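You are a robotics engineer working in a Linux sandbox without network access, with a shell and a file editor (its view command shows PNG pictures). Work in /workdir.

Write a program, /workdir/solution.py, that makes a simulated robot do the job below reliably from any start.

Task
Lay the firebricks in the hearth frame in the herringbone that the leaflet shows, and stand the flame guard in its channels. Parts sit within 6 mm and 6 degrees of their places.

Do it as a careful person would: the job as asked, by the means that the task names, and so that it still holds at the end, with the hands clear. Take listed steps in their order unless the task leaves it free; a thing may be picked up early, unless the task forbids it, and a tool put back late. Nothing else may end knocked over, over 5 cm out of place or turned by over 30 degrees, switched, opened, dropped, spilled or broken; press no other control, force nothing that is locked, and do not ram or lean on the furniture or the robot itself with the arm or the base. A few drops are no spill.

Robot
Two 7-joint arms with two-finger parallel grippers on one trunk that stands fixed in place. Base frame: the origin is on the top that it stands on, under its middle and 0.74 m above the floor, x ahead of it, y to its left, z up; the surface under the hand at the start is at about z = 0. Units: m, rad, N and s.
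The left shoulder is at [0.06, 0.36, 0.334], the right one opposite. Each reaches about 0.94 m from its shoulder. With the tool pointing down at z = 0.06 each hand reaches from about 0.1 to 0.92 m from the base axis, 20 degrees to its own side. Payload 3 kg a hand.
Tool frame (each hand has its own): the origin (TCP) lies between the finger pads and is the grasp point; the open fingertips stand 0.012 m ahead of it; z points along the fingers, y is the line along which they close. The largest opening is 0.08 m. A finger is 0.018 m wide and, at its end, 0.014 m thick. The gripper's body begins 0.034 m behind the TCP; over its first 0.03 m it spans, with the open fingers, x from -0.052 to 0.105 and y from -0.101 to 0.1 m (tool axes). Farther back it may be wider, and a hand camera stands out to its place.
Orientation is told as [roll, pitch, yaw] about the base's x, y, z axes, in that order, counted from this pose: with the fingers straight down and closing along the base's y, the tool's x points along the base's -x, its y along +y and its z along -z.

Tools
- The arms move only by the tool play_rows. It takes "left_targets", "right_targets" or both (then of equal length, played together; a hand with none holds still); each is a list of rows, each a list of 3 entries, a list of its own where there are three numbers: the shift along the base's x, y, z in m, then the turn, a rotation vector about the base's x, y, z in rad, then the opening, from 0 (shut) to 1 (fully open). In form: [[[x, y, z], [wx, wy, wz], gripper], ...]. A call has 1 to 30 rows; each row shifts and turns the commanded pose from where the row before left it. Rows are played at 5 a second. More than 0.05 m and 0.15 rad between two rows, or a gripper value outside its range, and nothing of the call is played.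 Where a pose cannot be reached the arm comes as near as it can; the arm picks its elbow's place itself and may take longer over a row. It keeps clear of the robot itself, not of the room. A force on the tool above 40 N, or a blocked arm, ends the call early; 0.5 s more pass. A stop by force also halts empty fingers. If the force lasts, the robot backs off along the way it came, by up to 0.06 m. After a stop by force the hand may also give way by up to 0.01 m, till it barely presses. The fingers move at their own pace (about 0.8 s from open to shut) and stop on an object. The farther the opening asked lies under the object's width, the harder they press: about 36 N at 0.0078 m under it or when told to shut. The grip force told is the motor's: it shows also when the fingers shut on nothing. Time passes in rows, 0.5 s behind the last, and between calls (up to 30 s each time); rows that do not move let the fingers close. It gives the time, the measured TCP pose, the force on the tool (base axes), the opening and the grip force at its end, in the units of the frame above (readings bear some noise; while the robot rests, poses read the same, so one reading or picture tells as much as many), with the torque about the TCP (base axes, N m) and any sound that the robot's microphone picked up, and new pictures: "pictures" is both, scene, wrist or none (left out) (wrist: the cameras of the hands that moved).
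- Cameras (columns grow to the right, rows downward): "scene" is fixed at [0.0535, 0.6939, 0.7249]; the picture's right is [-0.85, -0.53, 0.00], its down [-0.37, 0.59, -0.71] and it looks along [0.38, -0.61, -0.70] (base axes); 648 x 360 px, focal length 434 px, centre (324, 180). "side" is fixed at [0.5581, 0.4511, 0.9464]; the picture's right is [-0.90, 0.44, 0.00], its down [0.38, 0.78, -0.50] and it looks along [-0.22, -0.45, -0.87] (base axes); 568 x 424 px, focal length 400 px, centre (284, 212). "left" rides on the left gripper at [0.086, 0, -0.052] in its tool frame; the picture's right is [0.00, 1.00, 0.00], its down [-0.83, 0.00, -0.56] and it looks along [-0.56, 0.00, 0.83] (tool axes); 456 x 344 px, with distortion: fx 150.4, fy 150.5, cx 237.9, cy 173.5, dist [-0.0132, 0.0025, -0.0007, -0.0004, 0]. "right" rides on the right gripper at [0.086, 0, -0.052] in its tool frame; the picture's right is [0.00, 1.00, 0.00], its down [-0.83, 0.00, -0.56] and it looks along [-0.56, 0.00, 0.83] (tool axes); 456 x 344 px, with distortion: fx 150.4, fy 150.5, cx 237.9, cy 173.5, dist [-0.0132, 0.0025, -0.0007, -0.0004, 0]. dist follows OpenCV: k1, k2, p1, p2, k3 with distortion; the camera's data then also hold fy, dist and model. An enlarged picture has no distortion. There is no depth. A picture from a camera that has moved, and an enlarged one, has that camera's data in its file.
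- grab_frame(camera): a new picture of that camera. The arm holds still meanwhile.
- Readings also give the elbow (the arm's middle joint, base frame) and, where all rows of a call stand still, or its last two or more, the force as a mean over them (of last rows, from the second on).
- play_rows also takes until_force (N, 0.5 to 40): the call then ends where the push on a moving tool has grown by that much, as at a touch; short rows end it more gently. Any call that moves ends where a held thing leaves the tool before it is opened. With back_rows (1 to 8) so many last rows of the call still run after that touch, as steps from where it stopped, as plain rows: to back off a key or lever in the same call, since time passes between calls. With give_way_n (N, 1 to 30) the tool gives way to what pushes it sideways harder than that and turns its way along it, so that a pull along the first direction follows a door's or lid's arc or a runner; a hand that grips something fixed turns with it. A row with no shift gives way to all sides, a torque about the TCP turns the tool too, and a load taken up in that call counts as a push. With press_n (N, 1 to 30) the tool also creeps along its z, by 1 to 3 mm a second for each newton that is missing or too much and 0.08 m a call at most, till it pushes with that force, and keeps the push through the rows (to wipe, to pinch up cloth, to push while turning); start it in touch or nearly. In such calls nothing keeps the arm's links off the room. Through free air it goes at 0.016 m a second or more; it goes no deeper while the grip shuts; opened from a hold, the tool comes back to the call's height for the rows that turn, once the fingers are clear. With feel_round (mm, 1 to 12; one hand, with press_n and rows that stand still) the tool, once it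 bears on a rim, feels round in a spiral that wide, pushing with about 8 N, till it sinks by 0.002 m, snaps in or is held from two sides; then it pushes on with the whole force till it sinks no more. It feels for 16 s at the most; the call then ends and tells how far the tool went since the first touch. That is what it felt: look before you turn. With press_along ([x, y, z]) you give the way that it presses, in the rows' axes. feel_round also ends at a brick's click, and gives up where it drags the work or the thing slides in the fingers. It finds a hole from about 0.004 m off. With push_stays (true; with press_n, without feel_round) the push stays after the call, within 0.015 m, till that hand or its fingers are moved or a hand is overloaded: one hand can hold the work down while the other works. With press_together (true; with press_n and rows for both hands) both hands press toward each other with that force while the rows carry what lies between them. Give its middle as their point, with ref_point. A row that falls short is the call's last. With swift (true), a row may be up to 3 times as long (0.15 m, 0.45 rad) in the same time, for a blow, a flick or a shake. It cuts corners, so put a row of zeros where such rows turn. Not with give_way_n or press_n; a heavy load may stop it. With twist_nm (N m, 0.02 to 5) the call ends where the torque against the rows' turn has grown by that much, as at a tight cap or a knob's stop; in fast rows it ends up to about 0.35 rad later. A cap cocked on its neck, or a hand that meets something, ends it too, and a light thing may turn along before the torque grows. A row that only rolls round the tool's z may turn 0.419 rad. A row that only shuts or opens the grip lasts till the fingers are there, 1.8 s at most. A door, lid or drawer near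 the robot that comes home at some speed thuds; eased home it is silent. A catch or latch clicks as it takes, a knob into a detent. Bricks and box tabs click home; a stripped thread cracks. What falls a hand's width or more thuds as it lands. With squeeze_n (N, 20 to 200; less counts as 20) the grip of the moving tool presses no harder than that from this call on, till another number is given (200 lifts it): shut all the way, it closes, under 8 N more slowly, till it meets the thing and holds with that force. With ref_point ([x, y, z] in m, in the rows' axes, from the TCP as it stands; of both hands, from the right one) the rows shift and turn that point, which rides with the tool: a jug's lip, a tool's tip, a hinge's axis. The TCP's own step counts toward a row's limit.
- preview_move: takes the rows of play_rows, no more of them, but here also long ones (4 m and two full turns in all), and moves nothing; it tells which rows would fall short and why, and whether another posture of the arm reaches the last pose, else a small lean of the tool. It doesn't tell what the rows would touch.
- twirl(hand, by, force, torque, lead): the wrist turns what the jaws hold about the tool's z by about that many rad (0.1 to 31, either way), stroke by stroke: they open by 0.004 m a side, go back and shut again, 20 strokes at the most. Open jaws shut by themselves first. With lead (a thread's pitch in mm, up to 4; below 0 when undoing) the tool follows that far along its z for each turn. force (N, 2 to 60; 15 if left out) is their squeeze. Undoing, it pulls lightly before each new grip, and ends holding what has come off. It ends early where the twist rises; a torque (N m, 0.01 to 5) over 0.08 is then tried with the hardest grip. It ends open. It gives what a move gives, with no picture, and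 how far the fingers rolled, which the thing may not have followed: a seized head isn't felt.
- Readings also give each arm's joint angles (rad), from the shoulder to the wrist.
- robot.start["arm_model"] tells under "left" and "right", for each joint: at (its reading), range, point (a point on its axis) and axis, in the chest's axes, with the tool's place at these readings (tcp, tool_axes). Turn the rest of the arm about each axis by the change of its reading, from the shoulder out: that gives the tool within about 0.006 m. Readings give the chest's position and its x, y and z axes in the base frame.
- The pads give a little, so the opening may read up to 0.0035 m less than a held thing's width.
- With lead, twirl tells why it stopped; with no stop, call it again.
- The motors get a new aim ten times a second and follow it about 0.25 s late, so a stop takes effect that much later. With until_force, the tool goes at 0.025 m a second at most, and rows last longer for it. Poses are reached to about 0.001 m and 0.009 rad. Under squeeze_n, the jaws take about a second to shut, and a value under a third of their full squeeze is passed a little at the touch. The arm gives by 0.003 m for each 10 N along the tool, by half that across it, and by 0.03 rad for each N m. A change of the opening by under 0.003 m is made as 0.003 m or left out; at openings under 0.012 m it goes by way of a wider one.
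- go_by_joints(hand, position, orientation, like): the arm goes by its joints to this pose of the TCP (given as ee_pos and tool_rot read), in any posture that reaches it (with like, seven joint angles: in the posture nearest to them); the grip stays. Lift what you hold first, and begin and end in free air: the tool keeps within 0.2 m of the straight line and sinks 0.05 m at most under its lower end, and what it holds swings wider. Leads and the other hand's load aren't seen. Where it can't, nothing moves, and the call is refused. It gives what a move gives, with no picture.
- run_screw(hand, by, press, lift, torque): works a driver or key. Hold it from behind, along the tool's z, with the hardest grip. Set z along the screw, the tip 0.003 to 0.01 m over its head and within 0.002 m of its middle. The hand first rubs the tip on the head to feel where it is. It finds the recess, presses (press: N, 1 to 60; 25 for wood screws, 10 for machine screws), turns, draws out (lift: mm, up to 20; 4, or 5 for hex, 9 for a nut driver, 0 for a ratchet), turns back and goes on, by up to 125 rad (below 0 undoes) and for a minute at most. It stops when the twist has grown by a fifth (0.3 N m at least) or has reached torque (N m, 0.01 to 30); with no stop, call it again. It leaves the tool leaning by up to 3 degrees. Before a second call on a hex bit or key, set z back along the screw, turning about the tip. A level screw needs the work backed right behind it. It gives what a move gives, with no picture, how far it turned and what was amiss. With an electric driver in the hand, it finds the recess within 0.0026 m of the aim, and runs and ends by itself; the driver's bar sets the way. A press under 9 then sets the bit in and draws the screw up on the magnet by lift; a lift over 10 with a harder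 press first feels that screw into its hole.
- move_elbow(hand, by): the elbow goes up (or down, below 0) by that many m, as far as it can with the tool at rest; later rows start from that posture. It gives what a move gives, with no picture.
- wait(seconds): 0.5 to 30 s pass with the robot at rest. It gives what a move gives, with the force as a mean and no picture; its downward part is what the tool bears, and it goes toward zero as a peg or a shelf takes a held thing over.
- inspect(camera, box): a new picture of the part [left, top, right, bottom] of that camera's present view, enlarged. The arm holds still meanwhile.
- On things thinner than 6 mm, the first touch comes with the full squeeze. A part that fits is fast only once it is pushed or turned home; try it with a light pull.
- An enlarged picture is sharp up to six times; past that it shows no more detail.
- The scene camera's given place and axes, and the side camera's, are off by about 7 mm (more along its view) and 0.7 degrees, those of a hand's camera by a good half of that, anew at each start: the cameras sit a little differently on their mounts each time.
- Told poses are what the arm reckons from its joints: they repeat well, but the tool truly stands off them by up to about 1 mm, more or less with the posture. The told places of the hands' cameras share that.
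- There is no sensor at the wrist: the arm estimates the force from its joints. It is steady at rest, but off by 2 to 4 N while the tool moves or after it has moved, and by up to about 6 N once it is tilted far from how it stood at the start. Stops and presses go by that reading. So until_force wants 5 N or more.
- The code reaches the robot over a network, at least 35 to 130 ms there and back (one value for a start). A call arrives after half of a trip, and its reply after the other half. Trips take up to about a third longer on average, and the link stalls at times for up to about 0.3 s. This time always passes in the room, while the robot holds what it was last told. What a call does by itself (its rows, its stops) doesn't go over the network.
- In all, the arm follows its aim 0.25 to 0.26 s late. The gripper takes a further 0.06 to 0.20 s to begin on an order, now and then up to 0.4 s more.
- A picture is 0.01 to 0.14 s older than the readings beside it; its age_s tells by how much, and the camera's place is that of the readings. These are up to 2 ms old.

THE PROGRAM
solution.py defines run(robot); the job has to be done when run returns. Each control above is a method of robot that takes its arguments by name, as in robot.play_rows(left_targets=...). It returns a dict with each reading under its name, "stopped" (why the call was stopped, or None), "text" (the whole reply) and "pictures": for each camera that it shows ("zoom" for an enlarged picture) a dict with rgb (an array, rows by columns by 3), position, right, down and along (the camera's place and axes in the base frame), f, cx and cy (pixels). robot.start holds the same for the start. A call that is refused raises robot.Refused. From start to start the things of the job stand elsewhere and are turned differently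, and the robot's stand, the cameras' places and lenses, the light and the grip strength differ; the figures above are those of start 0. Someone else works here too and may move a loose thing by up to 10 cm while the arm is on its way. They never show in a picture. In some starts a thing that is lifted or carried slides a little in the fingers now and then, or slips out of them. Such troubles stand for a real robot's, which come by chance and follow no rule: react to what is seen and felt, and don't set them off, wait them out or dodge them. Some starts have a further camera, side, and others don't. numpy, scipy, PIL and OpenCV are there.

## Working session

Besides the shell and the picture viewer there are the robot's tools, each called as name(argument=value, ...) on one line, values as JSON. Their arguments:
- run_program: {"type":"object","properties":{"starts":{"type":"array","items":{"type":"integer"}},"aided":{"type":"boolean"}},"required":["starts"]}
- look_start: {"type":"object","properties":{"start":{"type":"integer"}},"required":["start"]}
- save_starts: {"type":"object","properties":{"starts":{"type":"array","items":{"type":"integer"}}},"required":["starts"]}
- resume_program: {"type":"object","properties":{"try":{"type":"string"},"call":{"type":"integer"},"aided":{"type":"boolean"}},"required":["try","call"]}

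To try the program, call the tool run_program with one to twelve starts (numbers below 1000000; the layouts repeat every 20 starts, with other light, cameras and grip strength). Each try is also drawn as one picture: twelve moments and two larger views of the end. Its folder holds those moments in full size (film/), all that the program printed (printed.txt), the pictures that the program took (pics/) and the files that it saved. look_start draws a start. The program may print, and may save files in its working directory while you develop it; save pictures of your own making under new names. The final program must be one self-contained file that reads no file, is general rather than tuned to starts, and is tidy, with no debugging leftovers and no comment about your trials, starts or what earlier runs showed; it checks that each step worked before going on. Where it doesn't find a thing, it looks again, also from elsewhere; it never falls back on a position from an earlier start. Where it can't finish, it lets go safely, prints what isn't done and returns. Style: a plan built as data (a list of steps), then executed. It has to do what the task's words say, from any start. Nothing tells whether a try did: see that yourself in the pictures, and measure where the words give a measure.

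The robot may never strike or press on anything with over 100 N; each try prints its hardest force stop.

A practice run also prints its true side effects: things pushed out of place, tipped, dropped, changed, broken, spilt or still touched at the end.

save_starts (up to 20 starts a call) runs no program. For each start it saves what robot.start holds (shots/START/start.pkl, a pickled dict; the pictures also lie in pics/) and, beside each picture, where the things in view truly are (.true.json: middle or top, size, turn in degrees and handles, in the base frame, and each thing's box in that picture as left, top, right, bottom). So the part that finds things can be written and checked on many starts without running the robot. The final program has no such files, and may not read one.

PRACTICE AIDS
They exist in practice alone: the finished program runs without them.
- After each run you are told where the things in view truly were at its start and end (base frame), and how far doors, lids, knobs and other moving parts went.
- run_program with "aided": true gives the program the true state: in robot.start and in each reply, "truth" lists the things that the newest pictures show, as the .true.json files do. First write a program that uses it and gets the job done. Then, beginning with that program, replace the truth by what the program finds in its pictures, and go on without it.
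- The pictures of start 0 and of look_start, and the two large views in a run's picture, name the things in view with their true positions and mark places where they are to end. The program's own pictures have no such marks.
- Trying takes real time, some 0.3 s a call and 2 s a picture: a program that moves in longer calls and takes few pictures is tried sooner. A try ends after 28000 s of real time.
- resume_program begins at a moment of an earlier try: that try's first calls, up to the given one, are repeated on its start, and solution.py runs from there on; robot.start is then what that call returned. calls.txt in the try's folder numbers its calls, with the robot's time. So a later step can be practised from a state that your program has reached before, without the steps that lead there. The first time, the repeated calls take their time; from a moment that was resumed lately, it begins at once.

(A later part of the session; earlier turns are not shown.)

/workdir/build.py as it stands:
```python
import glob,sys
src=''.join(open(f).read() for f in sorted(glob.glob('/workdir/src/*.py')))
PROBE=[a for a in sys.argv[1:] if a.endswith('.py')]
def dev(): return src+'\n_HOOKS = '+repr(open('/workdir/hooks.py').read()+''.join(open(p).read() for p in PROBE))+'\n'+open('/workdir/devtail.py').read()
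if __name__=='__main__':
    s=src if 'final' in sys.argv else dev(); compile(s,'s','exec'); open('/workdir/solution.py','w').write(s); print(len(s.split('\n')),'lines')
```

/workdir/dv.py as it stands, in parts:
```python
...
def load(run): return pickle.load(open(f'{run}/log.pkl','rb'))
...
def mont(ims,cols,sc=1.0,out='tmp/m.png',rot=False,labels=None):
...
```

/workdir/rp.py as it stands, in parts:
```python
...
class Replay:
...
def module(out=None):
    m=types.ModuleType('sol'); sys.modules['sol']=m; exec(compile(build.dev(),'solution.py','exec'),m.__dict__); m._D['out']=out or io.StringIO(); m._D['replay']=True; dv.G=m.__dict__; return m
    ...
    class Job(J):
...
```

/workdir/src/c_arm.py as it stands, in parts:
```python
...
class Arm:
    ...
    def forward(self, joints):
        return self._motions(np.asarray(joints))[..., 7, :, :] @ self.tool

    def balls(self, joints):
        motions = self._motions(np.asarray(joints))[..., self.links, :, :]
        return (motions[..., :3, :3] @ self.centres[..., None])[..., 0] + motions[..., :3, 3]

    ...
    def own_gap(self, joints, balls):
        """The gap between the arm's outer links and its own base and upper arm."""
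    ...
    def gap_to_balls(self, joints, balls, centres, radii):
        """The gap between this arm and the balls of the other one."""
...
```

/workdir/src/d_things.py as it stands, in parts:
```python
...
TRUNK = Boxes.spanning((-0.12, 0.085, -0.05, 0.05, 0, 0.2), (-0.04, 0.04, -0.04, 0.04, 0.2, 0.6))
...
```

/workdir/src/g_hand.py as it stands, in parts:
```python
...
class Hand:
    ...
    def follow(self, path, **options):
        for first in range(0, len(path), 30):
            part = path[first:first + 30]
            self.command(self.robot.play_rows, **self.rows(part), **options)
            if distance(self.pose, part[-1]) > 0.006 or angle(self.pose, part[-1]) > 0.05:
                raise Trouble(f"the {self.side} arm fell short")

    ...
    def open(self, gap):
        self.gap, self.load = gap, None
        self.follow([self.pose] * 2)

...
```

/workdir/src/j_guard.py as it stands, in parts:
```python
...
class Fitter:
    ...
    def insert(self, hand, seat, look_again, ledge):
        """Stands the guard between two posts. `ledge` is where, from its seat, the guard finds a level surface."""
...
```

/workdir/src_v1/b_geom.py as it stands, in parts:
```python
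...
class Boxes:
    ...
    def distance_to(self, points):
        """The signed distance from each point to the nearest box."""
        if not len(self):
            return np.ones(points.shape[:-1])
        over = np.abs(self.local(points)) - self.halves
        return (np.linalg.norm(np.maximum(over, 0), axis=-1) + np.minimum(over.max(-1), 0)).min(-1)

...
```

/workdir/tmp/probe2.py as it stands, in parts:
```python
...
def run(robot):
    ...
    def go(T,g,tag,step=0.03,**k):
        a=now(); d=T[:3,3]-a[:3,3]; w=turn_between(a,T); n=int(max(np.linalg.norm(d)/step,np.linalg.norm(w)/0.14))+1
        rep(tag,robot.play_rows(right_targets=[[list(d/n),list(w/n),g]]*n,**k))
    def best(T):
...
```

```bash
cd /workdir && cat > tmp/t41.py <<'EOF'
import sys; sys.path.insert(0,'.')
from rp import *
m=module(); globals().update({k:v for k,v in m.__dict__.items() if not k.startswith('_')})
rows=[]
for run in sorted(glob.glob('runs/01[3-6]*')):
    start,log=pickle.load(open(run+'/log.pkl','rb'))
    class R: pass
    R.start=start; J=Job(R); rd=J.hands[0].readings
    for k,(n,a,r) in enumerate(log):
        if n=='go_by_joints':
            h=J.hands[a['hand']=='right']; q=np.array(a['like']); Q=np.linspace(h.joints,q,15); B=h.arm.balls(Q)
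            own=h.arm.own_gap(Q,B); oth=h.arm.gap_to_balls(Q,B,h.other.arm.balls(h.other.joints),h.other.arm.radii)
            outer=(h.arm.links>=2)&(h.arm.links<=7); tr=(TRUNK.distance_to(B[:,outer])-h.arm.radii[outer]).min(-1)
            T=h.arm.forward(Q); sink=min(T[0,2,3],T[-1,2,3])-T[:,2,3].min()
            bad=isinstance(r,str)
            if bad or min(own.min(),oth.min(),tr.min())<0.05: rows.append((bad,f"{run[5:]} {k} {h.side[0]} {'REF' if bad else 'ok '} own {own[[0,-1]]*1000} {own.min()*1000:.0f} oth {oth[[0,-1]]*1000} {oth.min()*1000:.0f} trunk {tr[[0,-1]]*1000} {tr.min()*1000:.0f} sink {sink*1000:.0f} q {q}"))
        if not isinstance(r,str): rd.update(r)
np.set_printoptions(precision=0)
for b,t in sorted(rows,key=lambda r:r[0]): print(t)
EOF
python tmp/t41.py | cut -c1-170
```

```text
015_start0 174 l ok  own [212.  221.1] 212 oth [53.9 44.5] 45 trunk [66.8 50. ] 50 sink 0 q [ 1.   0.5  0.4  2.  -0.3  0.6 -0.3]
015_start0 175 l ok  own [221.4 228.6] 221 oth [43.6 41.4] 41 trunk [51.5 36.8] 37 sink 0 q [ 1.   0.6  0.3  1.9 -0.3  0.7 -1.1]
015_start0 176 l ok  own [228.6 234.3] 229 oth [41.1 30.8] 31 trunk [36.1 26.7] 27 sink 0 q [ 1.   0.8  0.3  1.7 -0.3  0.7 -1.9]
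015_start0 303 r ok  own [56.5 29.7] 30 oth [484.6 479.6] 480 trunk [213.6 229.4] 214 sink 0 q [ 0.8  0.2 -1.3  2.8 -2.6 -0.4  1.6]
015_start0 317 r ok  own [20.3 48.9] 20 oth [483.4 481.7] 482 trunk [239.  208.2] 208 sink 0 q [ 0.9  0.1 -1.1  2.8 -2.1 -0.2  1.2]
015_start0 341 r ok  own [203.4 227.1] 203 oth [165.9  82.2] 82 trunk [75.7 35.5] 36 sink 0 q [ 1.1  0.7  0.1  1.7 -0.1  0.8  0.4]
015_start0 381 r ok  own [210.9 204.7] 205 oth [ 37.  210.1] 37 trunk [ 65.  171.4] 65 sink 0 q [ 0.1  0.3  0.7  2.3  0.2  0.5 -1.2]
015_start0 383 r ok  own [171.1  48.6] 49 oth [377.6 353.1] 353 trunk [153.4  78.1] 77 sink 0 q [-1.4 -0.5  1.3  3.   1.2  0.9 -3. ]
015_start0 391 r ok  own [ 48.3 134. ] 48 oth [358.4 382.4] 358 trunk [ 81.8 108.3] 82 sink 0 q [-0.9 -0.4  0.8  2.7  0.7  1.1 -2.1]
015_start1 123 l ok  own [230.  232.4] 230 oth [98.4 85.4] 85 trunk [79.3 38.2] 38 sink 0 q [ 1.   0.7  0.2  1.6 -0.2  0.8 -1.9]
015_start1 314 r ok  own [110.   30.6] 31 oth [456.3 456.8] 456 trunk [250.4 256.1] 250 sink 0 q [ 0.1  0.1 -1.1  2.9 -2.6 -0.4 -0.6]
015_start1 333 r ok  own [25.7 45.3] 26 oth [457.4 456.9] 457 trunk [255.3 256.1] 255 sink 0 q [ 0.1  0.  -0.8  2.8 -2.  -0.2 -1.1]
015_start1 442 l ok  own [195.2  36.8] 37 oth [456.9 456.8] 457 trunk [238.4 260.4] 238 sink 2 q [-0.1  0.2 -0.4  2.8 -2.6 -0.5  0. ]
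015_start1 454 l ok  own [ 37.6 124.5] 38 oth [456.2 456.3] 456 trunk [259.1 258.2] 258 sink 3 q [-0.1  0.1 -0.3  2.8 -1.7 -0.3 -0.6]
015_start9 494 l ok  own [153.1  47.3] 47 oth [458.  467.9] 458 trunk [260.2 263.6] 260 sink 2 q [-0.6  0.1 -0.2  2.8 -2.6 -0.5 -0.4]
016_start14 305 r ok  own [197.9 217. ] 198 oth [132.3  31.2] 31 trunk [171.2  89.6] 90 sink 0 q [ 0.7  0.9  0.7  1.6 -0.6  0.9 -2. ]
016_start14 420 r ok  own [97.3 45.8] 46 oth [467.3 305.6] 306 trunk [196.8  40.6] 41 sink 22 q [ 2.2  0.5 -1.7  3.   1.2  0.5 -2.2]
016_start14 428 r ok  own [ 42.9 201.9] 43 oth [310.4 363.9] 310 trunk [ 48.3 129.2] 47 sink 14 q [ 1.4  0.2 -1.1  2.4  0.6  1.1 -1.4]
016_start14 470 l ok  own [242.9 234.4] 234 oth [ 39.7 124.9] 40 trunk [102.6 174.7] 103 sink 0 q [ 0.4  0.9  0.7  1.6 -0.2  1.3 -2.7]
016_start17 154 l ok  own [236.9 234.4] 234 oth [ 47.7 175.2] 48 trunk [ 93.1 142.1] 93 sink 0 q [ 0.5  0.4  0.2  1.6 -0.2  1.2 -1.4]
016_start17 193 l ok  own [239.1 238.2] 238 oth [ 43.9 139. ] 41 trunk [119. 148.] 119 sink 0 q [ 0.4  0.5  0.4  1.5 -0.3  1.3 -1.3]
016_start17 232 l ok  own [238.1 229.7] 230 oth [ 42.2 233. ] 41 trunk [103.8 160.7] 104 sink 0 q [ 0.3  0.1  0.2  1.8 -0.2  1.3  0.5]
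016_start17 270 l ok  own [236.5 229.9] 230 oth [ 46.5 237.5] 46 trunk [ 98.7 160.8] 99 sink 0 q [ 0.4  0.2  0.2  1.7 -0.2  1.3  0.5]
016_start17 308 l ok  own [240.6 237.6] 238 oth [ 36.2 135. ] 33 trunk [118.8 147.2] 119 sink 0 q [ 0.4  0.4  0.4  1.6 -0.3  1.2 -1.3]
016_start17 347 l ok  own [239.2 229. ] 229 oth [ 34.5 230.6] 32 trunk [105.2 160.3] 105 sink 0 q [ 0.4  0.1  0.2  1.8 -0.2  1.3  0.5]
016_start2 193 l ok  own [232.9 235.4] 233 oth [88.6 72.3] 72 trunk [57.5 47.9] 48 sink 0 q [ 1.   0.8  0.2  1.5 -0.2  0.9 -0.8]
016_start2 194 l ok  own [235.7 235.2] 235 oth [72. 66.] 66 trunk [50.2 40.5] 40 sink 0 q [ 1.   0.9  0.1  1.2 -0.1  1.  -1.6]
016_start2 195 l ok  own [235.7 232.2] 232 oth [66.4 63.8] 64 trunk [45.1 32.7] 33 sink 0 q [ 1.1  1.   0.1  1.  -0.1  1.1 -2.4]
016_start2 283 l ok  own [217.8 205.7] 206 oth [134.9 293. ] 135 trunk [ 32.1 175. ] 32 sink 0 q [ 0.6 -0.  -0.1  2.1  0.1  1.1 -0.4]
016_start2 412 l ok  own [229.5 232. ] 230 oth [65.2 72.1] 43 trunk [194.5 108.3] 108 sink 0 q [ 0.8  1.4  1.1  0.9 -0.4  1.3 -1.4]
016_start2 417 l ok  own [232.6 231. ] 231 oth [97.7 66. ] 43 trunk [189.7 175. ] 175 sink 0 q [ 0.3  0.7  0.8  1.5  0.   1.5 -0.7]
016_start2 463 r ok  own [ 58.8 142.4] 59 oth [284.3 371.9] 284 trunk [47.3 98.3] 33 sink 0 q [-1.  -0.4  1.   2.7  0.7  0.5  0.3]
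016_start2 518 l ok  own [245.6 247.7] 246 oth [61.  85.5] 28 trunk [155.7 149.9] 150 sink 0 q [ 0.6  1.2  0.9  1.2 -1.2  1.5 -1.4]
016_start2 565 l ok  own [230.3 233. ] 230 oth [67.3 59.1] 40 trunk [204.5 126.3] 126 sink 0 q [ 0.7  1.4  1.2  0.9 -0.5  1.3 -1.4]
016_start2 569 l ok  own [232.8 228.1] 228 oth [ 59. 149.] 28 trunk [123.4 230.8] 123 sink 0 q [ 0.4  1.3  1.4  0.7 -0.7  1.5 -1.7]
016_start2 604 l ok  own [213.6 243.8] 214 oth [146.2  40.5] 40 trunk [127.4  67.5] 67 sink 0 q [ 0.8  0.8  0.6  1.4 -0.6  1.6 -1.4]
016_start2 608 l ok  own [243.6 235.8] 236 oth [ 40.5 101.2] 41 trunk [ 65.2 137.9] 65 sink 1 q [ 0.5  0.8  0.7  1.6 -0.2  1.8 -1. ]
016_start2 684 r ok  own [ 43.1 135. ] 43 oth [465.1 457.7] 458 trunk [268.6 248.9] 249 sink 0 q [ 0.2 -0.5 -0.5  2.7 -0.2  1.1  0. ]
016_start3 175 l ok  own [235.5 238.9] 236 oth [84.7 82.3] 80 trunk [73.5 46. ] 46 sink 0 q [ 1.   0.8  0.3  1.5 -0.3  0.9 -3.4]
016_start3 209 l ok  own [165.  206.3] 165 oth [243.8 148.9] 149 trunk [100.2  44.3] 44 sink 0 q [ 1.2  0.4 -0.2  2.1  0.1  0.6 -0. ]
016_start3 210 l ok  own [205.9 226.5] 206 oth [149.8  85.2] 85 trunk [42.5 27.3] 27 sink 0 q [ 1.1  0.7 -0.1  1.7  0.   0.8  0.6]
016_start3 211 l ok  own [227. 234.] 227 oth [84.6 69. ] 69 trunk [30.2 44.9] 30 sink 0 q [ 1.1  0.9  0.   1.3 -0.   0.9  1.3]
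016_start3 217 l ok  own [234.1 222. ] 222 oth [ 56.9 251.8] 48 trunk [ 44.2 160.2] 44 sink 0 q [0.5 0.1 0.  1.8 0.  1.2 0.6]
016_start3 358 l ok  own [236.2 233.8] 234 oth [75.4 65.3] 60 trunk [85.4 34.3] 34 sink 0 q [ 1.   1.3  0.8  0.8 -0.8  1.2 -1.9]
016_start3 428 r ok  own [214.3 216.2] 214 oth [56.6 42.8] 40 trunk [61.6 91.5] 62 sink 0 q [ 0.7  0.9  0.7  1.6 -0.7  0.9 -0.3]
015_start1 328 r REF own [ 33.6 111.3] 34 oth [456.6 457.5] 457 trunk [256.5 235.6] 236 sink 0 q [ 0.2 -0.  -0.4  2.6 -2.  -0.1 -0.3]
015_start9 300 l REF own [88.  49.7] 50 oth [483.6 483.4] 483 trunk [251.8 283.1] 252 sink 0 q [ 0.9 -0.5 -1.5  3.  -1.1  0.5 -1.1]
015_start9 301 l REF own [88.  54.8] 55 oth [483.6 485.6] 484 trunk [251.8 292.3] 252 sink 0 q [ 0.9 -0.6 -1.5  2.9 -1.3  0.6 -1. ]
015_start9 306 l REF own [97.6 49.7] 50 oth [492.1 483.4] 483 trunk [249.5 283.1] 249 sink 22 q [-2.3  0.5  1.7  3.  -1.1  0.5 -1.1]
015_start9 309 l REF own [92.9 53.7] 54 oth [473.8 515.1] 474 trunk [200.5 270.6] 201 sink 0 q [-1.8  0.2  1.3  3.  -1.   0.2 -1.1]
015_start9 310 l REF own [92.9 62.9] 63 oth [473.8 507.2] 474 trunk [200.5 280.2] 201 sink 4 q [-1.9  0.3  1.3  2.9 -1.2  0.3 -1. ]
015_start9 312 l REF own [119.8  68. ] 68 oth [481.2 502. ] 481 trunk [213.8 289.5] 214 sink 3 q [-2.   0.5  1.4  2.9 -1.3  0.5 -0.9]
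015_start9 315 l REF own [116.3  52.4] 52 oth [456.7 475.3] 456 trunk [220.6 295.1] 221 sink 0 q [ 0.7 -0.9 -1.3  3.  -1.1  0.9 -1.1]
015_start9 317 l REF own [81.4 55.8] 56 oth [460.  479.3] 460 trunk [273.8 305.7] 274 sink 0 q [ 0.8 -1.1 -1.4  2.9 -1.3  1.1 -1. ]
015_start9 321 l REF own [106.7  92.8] 92 oth [524.3 476.1] 476 trunk [254.9 270.2] 255 sink 11 q [-2.4  0.3  1.5  2.8 -1.7  0.9 -1.4]
016_start14 413 r REF own [68.7 79. ] 69 oth [506.5 501.5] 501 trunk [270.4 239.7] 240 sink 0 q [-1.2  0.   0.9  2.9  2.1 -0.   0.5]
016_start2 413 l REF own [231.4 233.7] 231 oth [71.4 43.5] 43 trunk [102.8  33.3] 33 sink 0 q [ 1.   1.3  0.9  0.8 -0.9  1.3 -1.7]
016_start2 414 l REF own [231.4 232.5] 231 oth [71.4 40.8] 41 trunk [102.8  33.6] 34 sink 0 q [ 1.   1.4  0.9  0.8 -1.   1.3 -1.7]
016_start2 415 l REF own [231.4 233.8] 231 oth [71.4 45. ] 45 trunk [102.8  34.2] 34 sink 10 q [ 1.   1.3  1.   0.8 -0.9  1.4 -1.7]
016_start2 519 l REF own [247.8 228.8] 229 oth [85.5 41.2] 41 trunk [149.6  43.5] 43 sink 0 q [ 1.   1.5  1.2  0.7 -1.3  1.4 -1.7]
016_start2 566 l REF own [232.8 234. ] 233 oth [59.  57.8] 58 trunk [123.4  49.8] 50 sink 0 q [ 0.9  1.4  1.   0.8 -1.1  1.3 -1.7]
016_start2 567 l REF own [232.8 232.6] 233 oth [59.  55.6] 56 trunk [123.4  51.4] 51 sink 0 q [ 1.   1.5  1.1  0.8 -1.1  1.3 -1.7]
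016_start2 568 l REF own [232.8 234.2] 233 oth [59. 59.] 59 trunk [123.4  50.8] 51 sink 7 q [ 0.9  1.3  1.1  0.8 -1.   1.4 -1.7]
016_start2 605 l REF own [243.6 234.8] 235 oth [40.5 31.4] 28 trunk [65.2 39.9] 40 sink 0 q [ 1.   1.4  1.   0.8 -1.3  1.3 -1.6]
016_start2 606 l REF own [243.6 233.1] 233 oth [40.5 32.1] 28 trunk [65.2 39.6] 40 sink 0 q [ 1.   1.5  1.1  0.8 -1.3  1.3 -1.6]
016_start2 607 l REF own [243.6 246.5] 244 oth [40.5 57.5] 41 trunk [ 65.2 115.3] 65 sink 0 q [ 0.7  1.2  1.1  1.2 -1.   1.5 -1.3]
016_start2 642 l REF own [244.1 230.2] 230 oth [96.6 40.6] 41 trunk [161.7  35.5] 36 sink 0 q [ 1.   1.5  1.1  0.7 -1.1  1.4 -1.7]
016_start3 356 l REF own [236.2 234.8] 235 oth [75.4 66.2] 65 trunk [85.4 34.7] 35 sink 0 q [ 1.   1.3  0.8  0.8 -0.8  1.2 -1.9]
016_start3 357 l REF own [236.2 244.8] 236 oth [75.4 30.7] 31 trunk [85.4 79.2] 79 sink 0 q [ 0.8  1.1  0.9  1.2 -0.8  1.4 -1.7]
```

```bash
cd /workdir && sed -n '410,418p' runs/016_start2/calls.txt | cut -c1-150; cat > tmp/p1.py <<'EOF'
import numpy as np
from scipy.spatial.transform import Rotation as Ro
def run(robot):
    s=robot.start; print(s['left_ee_pos'],s['left_tool_rot'],s['left_joint angles'])
    pos=np.array([0.2201,-0.4176,0.0993]); ori=[0,0,2.965]; like=[0.9937,1.3377,0.9209,0.7971,-0.9325,1.308,-1.6932]
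    def prev(r,p,o):
        t=(Ro.from_euler('xyz',o)*Ro.from_euler('xyz',r['left_tool_rot']).inv()).as_rotvec()
        print('  preview',robot.preview_move(left_targets=[[(p-r['left_ee_pos']).tolist(),t.tolist(),0.7]])['text'])
    r=s
    prev(r,pos,ori)
    for dz,lk in ((0,like),(0,None),(0.03,like),(0.06,like)):
        try:
            k=dict(like=lk) if lk else {}
            r=robot.go_by_joints(hand='left',position=(pos+(0,0,dz)).tolist(),orientation=ori,**k); print(dz,bool(lk),'ok',r['left_joint angles'],r['stopped'])
            prev(r,pos-(0,0,0.06),ori)
        except robot.Refused as e: print(dz,bool(lk),e)
    robot.grab_frame(camera='scene')
EOF
cp tmp/p1.py solution.py
```

```text
410 468.6 s go_by_joints
411 470.4 s go_by_joints
412 472.1 s go_by_joints
413 473.7 s go_by_joints
414 483.7 s go_by_joints
415 485.6 s go_by_joints
416 487.6 s go_by_joints
417 489.6 s go_by_joints
418 489.7 s preview_move
```

resume_program(try="016_start2", call=413)

```text
start 2: the program ran to its end; ended at 474 s after 6 calls; force stops 0; side effects: none; picture: runs/017_start2/film.png
truly, at the start (base frame, m): hearth frame middle [0.34, -0.091, 0.015], turned 6.0 degrees; long firebrick middle [0.328, -0.476, 0.019], turned -83.0 degrees; square firebrick middle [0.441, -0.468, 0.019], turned 164.0 degrees; long firebrick middle [0.313, -0.345, 0.019], turned -83.0 degrees; square firebrick middle [0.385, -0.343, 0.019], turned -24.0 degrees; long firebrick middle [0.22, -0.418, 0.019], turned 170.0 degrees; long firebrick middle [0.224, -0.294, 0.019], turned 171.0 degrees; long firebrick middle [0.27, 0.128, 0.019], turned -129.0 degrees; long firebrick middle [0.345, 0.281, 0.019], turned -90.0 degrees; long firebrick middle [0.441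, 0.24, 0.019], turned 10.0 degrees; square firebrick middle [0.49, 0.123, 0.019], turned 166.0 degrees; square firebrick middle [0.276, 0.314, 0.019], turned -16.0 degrees; long firebrick middle [0.246, 0.236, 0.019], turned 0.0 degrees; flame guard middle [0.484, -0.391, 0.038], turned -83.0 degrees; firebrick hearth leaflet middle [0.652, -0.097, 0.133], turned -90.0 degrees; parts board middle [0.35, -0.407, 0.017], turned -83.0 degrees
truly, at the end (base frame, m): hearth frame middle [0.34, -0.092, 0.015], turned 6.0 degrees; long firebrick middle [0.328, -0.476, 0.019], turned -83.0 degrees; square firebrick middle [0.441, -0.468, 0.019], turned 164.0 degrees; long firebrick middle [0.395, -0.147, 0.015], turned -84.0 degrees; square firebrick middle [0.348, -0.176, 0.015], turned 6.0 degrees; long firebrick middle [0.22, -0.418, 0.019], turned 170.0 degrees; long firebrick middle [0.241, -0.113, 0.015], turned -84.0 degrees; long firebrick middle [0.44, -0.09, 0.015], turned -85.0 degrees; long firebrick middle [0.318, -0.13, 0.015], turned -175.0 degrees; long firebrick middle [0.273, -0.184, 0.015], turned 6.0 degrees; square firebrick middle [0.448, -0.165, 0.015], turned 95.0 degrees; square firebrick middle [0.276, 0.314, 0.019], turned -16.0 degrees; long firebrick middle [0.286, -0.057, 0.015], turned -84.0 degrees; flame guard middle [0.484, -0.391, 0.038], turned -83.0 degrees; parts board middle [0.35, -0.407, 0.017], turned -83.0 degrees
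[0.214, -0.4039, 0.1515] [-0.187, -0.686, -2.658] [0.775, 1.354, 1.051, 0.871, -0.33, 1.297, -1.391]
  preview left hand would fall short: row 1 (row 1: the arm would meet the other arm; short by 0.017 m and 0.279 rad; no clear posture reaches the last pose from here; it does with the tool turned by [-0.262, 0.052, 0.0] rad about the base axes)
0 True it found no way there; nothing moved
0 False it found no way there; nothing moved
0.03 True it found no way there; nothing moved
0.06 True it found no way there; nothing moved
```

```bash
cd /workdir && cat > tmp/t42.py <<'EOF'
import sys; sys.path.insert(0,'.')
from rp import *
m=module(); globals().update({k:v for k,v in m.__dict__.items() if not k.startswith('_')})
rows=[]
for run in sorted(glob.glob('runs/01[3-6]*')):
    start,log=pickle.load(open(run+'/log.pkl','rb'))
    class R: pass
    R.start=start; J=Job(R); rd=J.hands[0].readings
    for k,(n,a,r) in enumerate(log):
        if n in('go_by_joints','play_rows'):
            bad=isinstance(r,str)
            if not bad: rd.update(r)
            h=J.hands[a.get('hand')=='right' or 'right_targets' in a]; q=np.array(a['like']) if bad else h.joints; B=h.arm.balls(q); O=h.other.arm.balls(h.other.joints)
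            G=np.linalg.norm(B[:,None]-O,axis=-1)-h.arm.radii[:,None]-h.other.arm.radii
            out={}
            for i,j in np.argwhere(G<0.085): key=(int(h.arm.links[i]),int(h.other.arm.links[j])); out[key]=min(out.get(key,99),int(G[i,j]*1000))
            if (out and (n=='go_by_joints' or min(out.values())<40)) or bad: rows.append((bad,f"{run[5:]} {k} {h.side[0]} {'REF' if bad else 'ok '+n[:2]} {out}".replace(', ',',').replace(': ',':')))
for b,t in sorted(rows,key=lambda r:r[0]): print(t)
print(J.hands[0].arm.points,J.hands[0].arm.axes,J.hands[0].arm.low,J.hands[0].arm.high,J.hands[0].resting)
EOF
python tmp/t42.py | cut -c1-170
```

```text
015_start0 173 l ok go {(6,1):58,(7,1):78,(8,0):54}
015_start0 174 l ok go {(6,1):43,(7,1):67,(8,0):67}
015_start0 175 l ok go {(6,1):41,(6,0):71,(7,0):74,(7,1):69,(8,0):56}
015_start0 176 l ok go {(6,1):46,(6,0):60,(7,0):66,(7,1):79,(8,0):28}
015_start0 178 l ok pl {(6,1):48,(6,0):60,(7,0):66,(7,1):79,(8,0):28}
015_start0 182 l ok pl {(6,1):53,(6,0):59,(7,0):61,(8,0):26}
015_start0 183 l ok pl {(6,0):61,(6,1):61,(7,0):57,(8,0):27}
015_start0 184 l ok pl {(6,1):60,(6,0):59,(7,0):56,(8,0):26}
015_start0 185 l ok pl {(6,1):48,(6,0):60,(7,0):65,(7,1):80,(8,0):28}
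015_start0 341 r ok go {(6,8):81}
015_start0 371 r ok pl {(8,0):35}
015_start0 375 r ok pl {(8,0):34}
015_start0 376 r ok pl {(8,0):33}
015_start0 377 r ok pl {(8,0):35}
015_start0 378 r ok pl {(8,0):35}
015_start1 189 r ok go {(6,1):62,(7,1):82}
015_start9 210 l ok pl {(6,1):43,(6,0):47,(7,0):53,(7,1):76,(8,0):36}
015_start9 242 l ok pl {(6,0):54,(6,1):65,(7,0):57,(8,0):39}
015_start9 423 r ok pl {(5,1):35,(5,0):70,(7,0):83,(8,0):33}
015_start9 427 r ok pl {(5,1):39,(5,0):67,(7,0):76,(8,0):30}
015_start9 428 r ok pl {(5,1):47,(5,0):68,(7,0):71,(8,0):29}
015_start9 429 r ok pl {(5,1):46,(5,0):67,(7,0):71,(8,0):30}
015_start9 430 r ok pl {(5,1):33,(5,0):68,(7,0):80,(8,0):29}
016_start14 305 r ok go {(5,1):31,(5,0):84,(6,1):61,(6,0):77,(7,0):77,(7,1):81,(8,0):38}
016_start14 307 r ok pl {(5,1):40,(5,0):81,(6,1):67,(6,0):72,(7,0):76,(8,0):31}
016_start14 311 r ok pl {(5,1):50,(6,1):70,(6,0):71,(7,0):72,(8,0):27}
016_start14 312 r ok pl {(5,1):59,(5,0):84,(6,1):72,(6,0):67,(7,0):64,(8,0):25}
016_start14 313 r ok pl {(5,1):59,(5,0):84,(6,1):72,(6,0):67,(7,0):64,(8,0):25}
016_start14 314 r ok pl {(5,1):43,(5,0):84,(6,1):62,(6,0):68,(7,0):74,(8,0):28}
016_start14 340 l ok pl {(6,1):33,(6,0):83,(7,1):70,(8,0):38}
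016_start14 344 l ok pl {(6,1):39,(6,0):83,(7,1):79,(7,0):77,(8,0):31}
016_start14 345 l ok pl {(6,0):84,(6,1):50,(7,0):76,(8,0):32}
016_start14 346 l ok pl {(6,0):84,(6,1):51,(7,0):76,(8,0):32}
016_start14 347 l ok pl {(6,1):34,(6,0):84,(7,1):70,(8,0):37}
016_start14 469 l ok pl {(6,8):39}
016_start17 307 l ok pl {(6,8):36}
016_start17 346 l ok pl {(6,8):34}
016_start2 193 l ok go {(6,8):72}
016_start2 194 l ok go {(6,8):66}
016_start2 195 l ok go {(6,8):64}
016_start2 346 l ok pl {(6,1):43,(6,0):56,(7,0):61,(7,1):75,(8,0):37}
016_start2 350 l ok pl {(6,1):53,(6,0):58,(7,0):61,(8,0):38}
016_start2 351 l ok pl {(6,0):58,(6,1):60,(7,0):54,(8,0):37}
016_start2 352 l ok pl {(6,0):59,(6,1):61,(7,0):55,(8,0):38}
016_start2 353 l ok pl {(6,1):47,(6,0):58,(7,0):63,(7,1):80,(8,0):39}
016_start2 411 l ok go {(8,8):72}
016_start2 412 l ok go {(6,8):71,(8,0):57}
016_start2 417 l ok go {(6,8):67}
016_start2 517 l ok go {(6,8):60}
016_start2 564 l ok go {(8,8):71}
016_start2 565 l ok go {(6,8):58,(8,0):77}
016_start2 570 l ok go {(7,8):78}
016_start2 604 l ok go {(5,8):40,(6,8):65}
016_start3 174 l ok go {(6,8):84}
016_start3 175 l ok go {(6,8):82}
016_start3 210 l ok go {(6,8):84}
016_start3 211 l ok go {(6,8):68}
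016_start3 309 r ok pl {(6,1):51,(7,1):83,(8,0):24}
016_start3 313 r ok pl {(6,1):56,(8,0):22}
016_start3 314 r ok pl {(6,1):65,(8,0):23}
016_start3 315 r ok pl {(6,1):67,(8,0):23}
016_start3 316 r ok pl {(6,1):54,(8,0):25}
016_start3 355 l ok go {(6,8):75}
016_start3 358 l ok go {(6,0):65,(6,1):72,(7,0):78,(8,0):59}
016_start3 425 r ok go {(6,8):73}
016_start3 427 r ok go {(5,1):56,(6,1):79,(8,0):56}
016_start3 428 r ok go {(5,1):43,(6,1):71,(8,0):46}
016_start3 430 r ok pl {(5,1):51,(6,1):73,(6,0):80,(8,0):37}
016_start3 434 r ok pl {(5,1):58,(8,0):34}
016_start3 435 r ok pl {(5,1):68,(6,0):84,(7,0):81,(8,0):33}
016_start3 436 r ok pl {(5,1):68,(6,0):84,(7,0):81,(8,0):33}
016_start3 437 r ok pl {(5,1):51,(6,1):78,(8,0):35}
016_start3 465 l ok pl {(6,1):67,(6,0):82,(8,0):36}
016_start3 466 l ok pl {(6,1):68,(6,0):84,(8,0):37}
016_start3 470 l ok pl {(6,1):69,(6,0):76,(7,0):79,(8,0):36}
016_start3 471 l ok pl {(6,1):76,(6,0):76,(7,0):73,(8,0):35}
016_start3 472 l ok pl {(6,1):76,(6,0):76,(7,0):73,(8,0):35}
016_start3 473 l ok pl {(6,1):63,(6,0):76,(7,0):82,(8,0):36}
015_start1 328 r REF {}
015_start9 300 l REF {}
015_start9 301 l REF {}
015_start9 306 l REF {}
015_start9 309 l REF {}
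015_start9 310 l REF {}
015_start9 312 l REF {}
015_start9 315 l REF {}
015_start9 317 l REF {}
015_start9 321 l REF {}
016_start14 413 r REF {}
016_start2 413 l REF {(6,0):46,(6,1):44,(7,0):56,(7,1):68,(8,0):44}
016_start2 414 l REF {(6,0):42,(6,1):51,(7,0):55,(7,1):82,(8,0):37}
016_start2 415 l REF {(5,8):78,(6,0):64,(6,1):44,(7,0):55,(7,1):53,(8,0):49}
016_start2 519 l REF {(6,0):44,(6,1):52,(7,0):57,(7,1):84,(8,0):37}
016_start2 566 l REF {(6,0):60,(6,1):58,(7,0):70,(7,1):81,(8,0):57}
016_start2 567 l REF {(6,0):57,(6,1):65,(7,0):69,(8,0):50}
016_start2 568 l REF {(5,8):69,(6,0):76,(6,1):58,(6,8):84,(7,0):69,(7,1):67,(8,0):63}
016_start2 605 l REF {(6,0):35,(6,1):31,(7,0):54,(7,1):66,(8,0):57}
016_start2 606 l REF {(6,0):32,(6,1):38,(7,0):54,(7,1):82,(8,0):51}
016_start2 607 l REF {(5,8):61,(6,1):57,(6,0):73,(7,0):61,(7,1):65,(8,0):53}
016_start2 642 l REF {(6,0):42,(6,1):50,(7,0):56,(7,1):83,(8,0):36}
016_start3 356 l REF {(6,0):69,(6,1):66,(7,0):79,(8,0):66}
016_start3 357 l REF {(5,8):83,(6,0):55,(6,1):38,(7,0):38,(7,1):45,(8,0):29}
[[0.1 0.4 0.3]
 [0.1 0.4 0.3]
 [0.1 0.4 0.6]
 [0.2 0.3 0.6]
 [0.6 0.2 0.5]
 [0.6 0.2 0.5]
 [0.6 0.2 0.4]] [[ 0.   0.  -1. ]
 [ 0.2  1.   0. ]
 [-0.2  0.  -1. ]
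 [ 0.3  1.  -0. ]
 [-0.9  0.2  0.4]
 [ 0.3  1.   0. ]
 [-0.   0.   1. ]] [-2.9 -1.7 -2.9  0.1 -2.9 -0.6 -3.6] [2.9 1.7 2.9 3.  2.9 3.1 2.1] [-0.1 -0.7  0.1  2.4  0.   1.4 -0. ]
```

```bash
cd /workdir && ls runs/017_start2/pics runs/017_start2/film
```

```text
runs/017_start2/film:
00_0s.png
01_32s.png
02_57s.png
03_80s.png
04_105s.png
05_139s.png
06_177s.png
07_222s.png
08_276s.png
09_325s.png
10_406s.png
11_474s.png

runs/017_start2/pics:
460_scene.json
460_scene.png
```

```bash
cd /workdir && sed -e 's/^m=module();/import build; build.src=build.src.replace("side = axes[5] * np.sign(axes[5, 1])","side = -axes[5] * np.sign(axes[5, 1])"); m=module();/' tmp/t41.py > tmp/t43.py && python tmp/t43.py | awk '{print}' | sed -e 's/sink.*q/q/' | cut -c1-150 | awk '/REF/ || NR%3==0'
```

```text
015_start0 175 l ok  own [205.7 213.1] 206 oth [43.6 40.5] 40 trunk [51.5 36.8] 37 q [ 1.   0.6  0.3  1.9 -0.3  0.7 -1.1]
015_start0 317 r ok  own [20.3 93.1] 20 oth [483.4 462.9] 463 trunk [239.  208.2] 208 q [ 0.9  0.1 -1.1  2.8 -2.1 -0.2  1.2]
015_start0 383 r ok  own [131.9  -6.8] -7 oth [425.2 353.1] 353 trunk [153.4  78.1] 77 q [-1.4 -0.5  1.3  3.   1.2  0.9 -3. ]
015_start1 314 r ok  own [190.3  30.6] 31 oth [456.3 456.8] 456 trunk [250.4 256.1] 250 q [ 0.1  0.1 -1.1  2.9 -2.6 -0.4 -0.6]
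015_start1 454 l ok  own [37.6 78.1] 38 oth [456.2 456.3] 456 trunk [259.1 258.2] 258 q [-0.1  0.1 -0.3  2.8 -1.7 -0.3 -0.6]
015_start9 311 l ok  own [25.1 49.2] 25 oth [473.8 479.8] 474 trunk [200.5 206.9] 201 q [-1.8 -0.2  1.2  2.8 -1.5  0.4 -1.1]
015_start9 320 l ok  own [65.5 37.9] 38 oth [461.1 519.1] 461 trunk [195.8 255.7] 196 q [-1.7 -0.   0.9  2.8 -1.6  0.9 -1.3]
016_start14 305 r ok  own [227.6 242.6] 228 oth [132.3  38.4] 38 trunk [171.2  89.6] 90 q [ 0.7  0.9  0.7  1.6 -0.6  0.9 -2. ]
016_start14 419 r ok  own [41.7 57.2] 42 oth [463.4 467.2] 463 trunk [192.9 196.9] 193 q [ 1.8  0.  -1.7  2.8  0.7  0.4 -2.2]
016_start14 470 l ok  own [222.2 225.5] 222 oth [ 39.7 124.9] 40 trunk [102.6 174.7] 103 q [ 0.4  0.9  0.7  1.6 -0.2  1.3 -2.7]
016_start17 193 l ok  own [225.  224.8] 225 oth [ 43.9 121.6] 41 trunk [119. 148.] 119 q [ 0.4  0.5  0.4  1.5 -0.3  1.3 -1.3]
016_start17 308 l ok  own [225.3 223.6] 224 oth [ 36.2 124.2] 33 trunk [118.8 147.2] 119 q [ 0.4  0.4  0.4  1.6 -0.3  1.2 -1.3]
016_start2 194 l ok  own [229.1 231.7] 229 oth [72. 66.] 66 trunk [50.2 40.5] 40 q [ 1.   0.9  0.1  1.2 -0.1  1.  -1.6]
016_start2 412 l ok  own [231.6 223.7] 224 oth [61.1 72.1] 21 trunk [194.5 108.3] 108 q [ 0.8  1.4  1.1  0.9 -0.4  1.3 -1.4]
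016_start2 518 l ok  own [214.  217.8] 214 oth [61.  85.5] 28 trunk [155.7 149.9] 150 q [ 0.6  1.2  0.9  1.2 -1.2  1.5 -1.4]
016_start2 604 l ok  own [215.6 221.8] 216 oth [146.2  43.2] 43 trunk [127.4  67.5] 67 q [ 0.8  0.8  0.6  1.4 -0.6  1.6 -1.4]
016_start3 175 l ok  own [220.1 225.4] 220 oth [84.7 79.4] 79 trunk [73.5 46. ] 46 q [ 1.   0.8  0.3  1.5 -0.3  0.9 -3.4]
016_start3 211 l ok  own [227.4 233.2] 227 oth [84.6 69. ] 69 trunk [30.2 44.9] 30 q [ 1.1  0.9  0.   1.3 -0.   0.9  1.3]
016_start3 428 r ok  own [236.4 243.2] 236 oth [64.5 43.6] 40 trunk [61.6 91.5] 62 q [ 0.7  0.9  0.7  1.6 -0.7  0.9 -0.3]
015_start1 328 r REF own [ 33.6 181.2] 34 oth [456.6 457.5] 457 trunk [256.5 235.6] 236 q [ 0.2 -0.  -0.4  2.6 -2.  -0.1 -0.3]
015_start9 300 l REF own [78.7 -6.1] -6 oth [483.6 483.4] 483 trunk [251.8 283.1] 252 q [ 0.9 -0.5 -1.5  3.  -1.1  0.5 -1.1]
015_start9 301 l REF own [78.7 -8.2] -8 oth [483.6 485.6] 484 trunk [251.8 292.3] 252 q [ 0.9 -0.6 -1.5  2.9 -1.3  0.6 -1. ]
015_start9 306 l REF own [31.3 -6.2] -6 oth [492.1 483.4] 483 trunk [249.5 283.1] 249 q [-2.3  0.5  1.7  3.  -1.1  0.5 -1.1]
015_start9 309 l REF own [25.1 -3.8] -4 oth [473.8 515.1] 474 trunk [200.5 270.6] 201 q [-1.8  0.2  1.3  3.  -1.   0.2 -1.1]
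015_start9 310 l REF own [25.1 -2. ] -2 oth [473.8 507.2] 474 trunk [200.5 280.2] 201 q [-1.9  0.3  1.3  2.9 -1.2  0.3 -1. ]
015_start9 312 l REF own [51.9  0.5] 1 oth [485.7 502. ] 486 trunk [213.8 289.5] 214 q [-2.   0.5  1.4  2.9 -1.3  0.5 -0.9]
015_start9 315 l REF own [62.8  0. ] 0 oth [456.7 475.3] 456 trunk [220.6 295.1] 221 q [ 0.7 -0.9 -1.3  3.  -1.1  0.9 -1.1]
015_start9 317 l REF own [28.  -5.3] -5 oth [460.  479.3] 460 trunk [273.8 305.7] 274 q [ 0.8 -1.1 -1.4  2.9 -1.3  1.1 -1. ]
015_start9 321 l REF own [42.2 25.9] 26 oth [524.3 476.1] 476 trunk [254.9 270.2] 255 q [-2.4  0.3  1.5  2.8 -1.7  0.9 -1.4]
016_start14 413 r REF own [53.9 25. ] 25 oth [506.5 501.5] 501 trunk [270.4 239.7] 240 q [-1.2  0.   0.9  2.9  2.1 -0.   0.5]
016_start2 413 l REF own [223.9 216.9] 217 oth [ 71.4 -10.8] -11 trunk [102.8  33.3] 33 q [ 1.   1.3  0.9  0.8 -0.9  1.3 -1.7]
016_start2 414 l REF own [223.9 215.8] 216 oth [ 71.4 -11. ] -11 trunk [102.8  33.6] 34 q [ 1.   1.4  0.9  0.8 -1.   1.3 -1.7]
016_start2 415 l REF own [223.9 217. ] 217 oth [ 71.4 -12.2] -12 trunk [102.8  34.2] 34 q [ 1.   1.3  1.   0.8 -0.9  1.4 -1.7]
016_start2 519 l REF own [217.8 212.3] 212 oth [ 85.5 -11.2] -11 trunk [149.6  43.5] 43 q [ 1.   1.5  1.2  0.7 -1.3  1.4 -1.7]
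016_start2 566 l REF own [222.8 216. ] 216 oth [59.   3.1] 3 trunk [123.4  49.8] 50 q [ 0.9  1.4  1.   0.8 -1.1  1.3 -1.7]
016_start2 567 l REF own [222.8 214.8] 215 oth [59.  4.] 4 trunk [123.4  51.4] 51 q [ 1.   1.5  1.1  0.8 -1.1  1.3 -1.7]
016_start2 568 l REF own [222.8 216.1] 216 oth [59.   0.6] 1 trunk [123.4  50.8] 51 q [ 0.9  1.3  1.1  0.8 -1.   1.4 -1.7]
016_start2 605 l REF own [222.1 215.1] 215 oth [ 42.4 -12.7] -25 trunk [65.2 39.9] 40 q [ 1.   1.4  1.   0.8 -1.3  1.3 -1.6]
016_start2 606 l REF own [222.1 214.1] 214 oth [ 42.4 -12.1] -25 trunk [65.2 39.6] 40 q [ 1.   1.5  1.1  0.8 -1.3  1.3 -1.6]
016_start2 607 l REF own [222.1 219.2] 219 oth [42.4  9.8] 3 trunk [ 65.2 115.3] 65 q [ 0.7  1.2  1.1  1.2 -1.   1.5 -1.3]
016_start2 642 l REF own [215.7 213.7] 214 oth [ 96.6 -12.5] -13 trunk [161.7  35.5] 36 q [ 1.   1.5  1.1  0.7 -1.1  1.4 -1.7]
016_start3 356 l REF own [224.  219.1] 219 oth [68.4  7.5] 5 trunk [85.4 34.7] 35 q [ 1.   1.3  0.8  0.8 -0.8  1.2 -1.9]
016_start3 357 l REF own [224.  221.6] 222 oth [ 68.4 -14.4] -14 trunk [85.4 79.2] 79 q [ 0.8  1.1  0.9  1.2 -0.8  1.4 -1.7]
```

View /workdir/runs/017_start2/pics/460_scene.png

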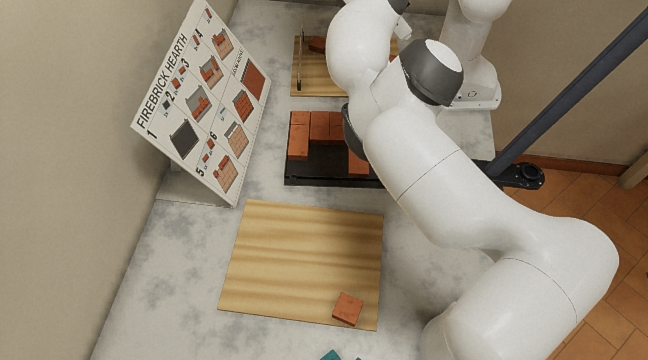

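```bash
cd /workdir && cat > tmp/t44.py <<'EOF'
import sys; sys.path.insert(0,'.')
from rp import *
m=module(); globals().update({k:v for k,v in m.__dict__.items() if not k.startswith('_')})
np.set_printoptions(precision=3)
for run in ('015_start0','015_start9','016_start2'):
    start,log=pickle.load(open('runs/'+run+'/log.pkl','rb'))
    class R: pass
    R.start=start; J=Job(R)
    for h in J.hands:
        print(run,h.side,h.arm.rest,h.arm.axes[5],h.arm.centres[h.arm.links==5][-1]-h.arm.points[4])
        for q in ([0.9,-0.5,-1.5,3.,-1.1,0.5,-1.1],[-0.9,-0.5,1.5,3.,1.1,0.5,-1.1]):
            q=np.array(q); B=h.arm.balls(q); inner=h.arm.links<=2
            G=np.linalg.norm(B[:,None]-B[inner],axis=-1)-h.arm.radii[:,None]-h.arm.radii[inner]
            print('   ',[(l,int(G[h.arm.links==l].min()*1000)) for l in (5,6,7,8)])
EOF
python tmp/t44.py; python - <<'EOF'
import cv2
a=cv2.imread('/workdir/start0/pics/000_scene.png'); print(a.shape)
EOF
```

```text
015_start0 left [ 0.187  0.078  0.085  2.135 -0.007  0.929  0.277] [ 0.273  0.962 -0.001] [ 0.02   0.072 -0.   ]
    [(5, 89), (6, 37), (7, 120), (8, 92)]
    [(5, -17), (6, 37), (7, 120), (8, 97)]
015_start0 right [ 0.083  0.041  0.048  2.168 -0.003  0.933  0.133] [-0.132  0.991 -0.   ] [-0.01   0.074 -0.   ]
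    [(5, -17), (6, 37), (7, 120), (8, 92)]
    [(5, 89), (6, 37), (7, 120), (8, 97)]
015_start9 left [-0.017 -0.138  0.004  2.229 -0.     1.052 -0.013] [-0.013  1.     0.001] [-0.001  0.075  0.   ]
    [(5, 89), (6, 37), (7, 120), (8, 92)]
    [(5, -17), (6, 37), (7, 120), (8, 97)]
015_start9 right [ 0.475  0.342  0.068  1.634 -0.025  1.168  0.549] [-0.522  0.853 -0.   ] [-0.039  0.064 -0.   ]
    [(5, -17), (6, 37), (7, 120), (8, 92)]
    [(5, 89), (6, 37), (7, 120), (8, 97)]
016_start2 left [ 0.45   0.078  0.066  2.076 -0.006  0.988  0.52 ] [ 0.496  0.868 -0.   ] [ 0.037  0.065 -0.   ]
    [(5, 89), (6, 37), (7, 120), (8, 93)]
    [(5, -17), (6, 37), (7, 120), (8, 97)]
016_start2 right [ 0.064 -0.271  0.07   2.463  0.023  0.949  0.118] [-0.118  0.993 -0.   ] [-0.009  0.074 -0.   ]
    [(5, -17), (6, 37), (7, 120), (8, 92)]
    [(5, 89), (6, 37), (7, 120), (8, 97)]
(360, 648, 3)
```

```bash
cd /workdir && cat > tmp/t45.py <<'EOF'
import sys; sys.path.insert(0,'.')
from rp import *
m=module(); globals().update({k:v for k,v in m.__dict__.items() if not k.startswith('_')})
ims=[]
for s,cam in ((0,'side'),(0,'scene'),(9,'scene'),(2,'scene')):
    st=pickle.load(open(f'shots/{s}/start.pkl','rb'))
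    class R: pass
    R.start=st; J=Job(R); p=st['pictures'][cam]; im=np.ascontiguousarray(p['rgb']).copy()
    A=np.array([p['right'],p['down'],p['along']])
    for h in J.hands:
        for c,r,l in zip(h.arm.balls(h.joints),h.arm.radii,h.arm.links):
            if l in (4,5,6,7):
                x=A@(c-p['position']); u=p['f']*x[:2]/x[2]+(p['cx'],p['cy'])
                cv2.circle(im,tuple(int(v) for v in u),int(p['f']*r/x[2]),{4:(0,0,255),5:(255,0,0),6:(0,160,0),7:(200,0,200)}[l],1)
    ims.append(im)
mont(ims,2)
EOF
python tmp/t45.py
```

```text
(no output)
```

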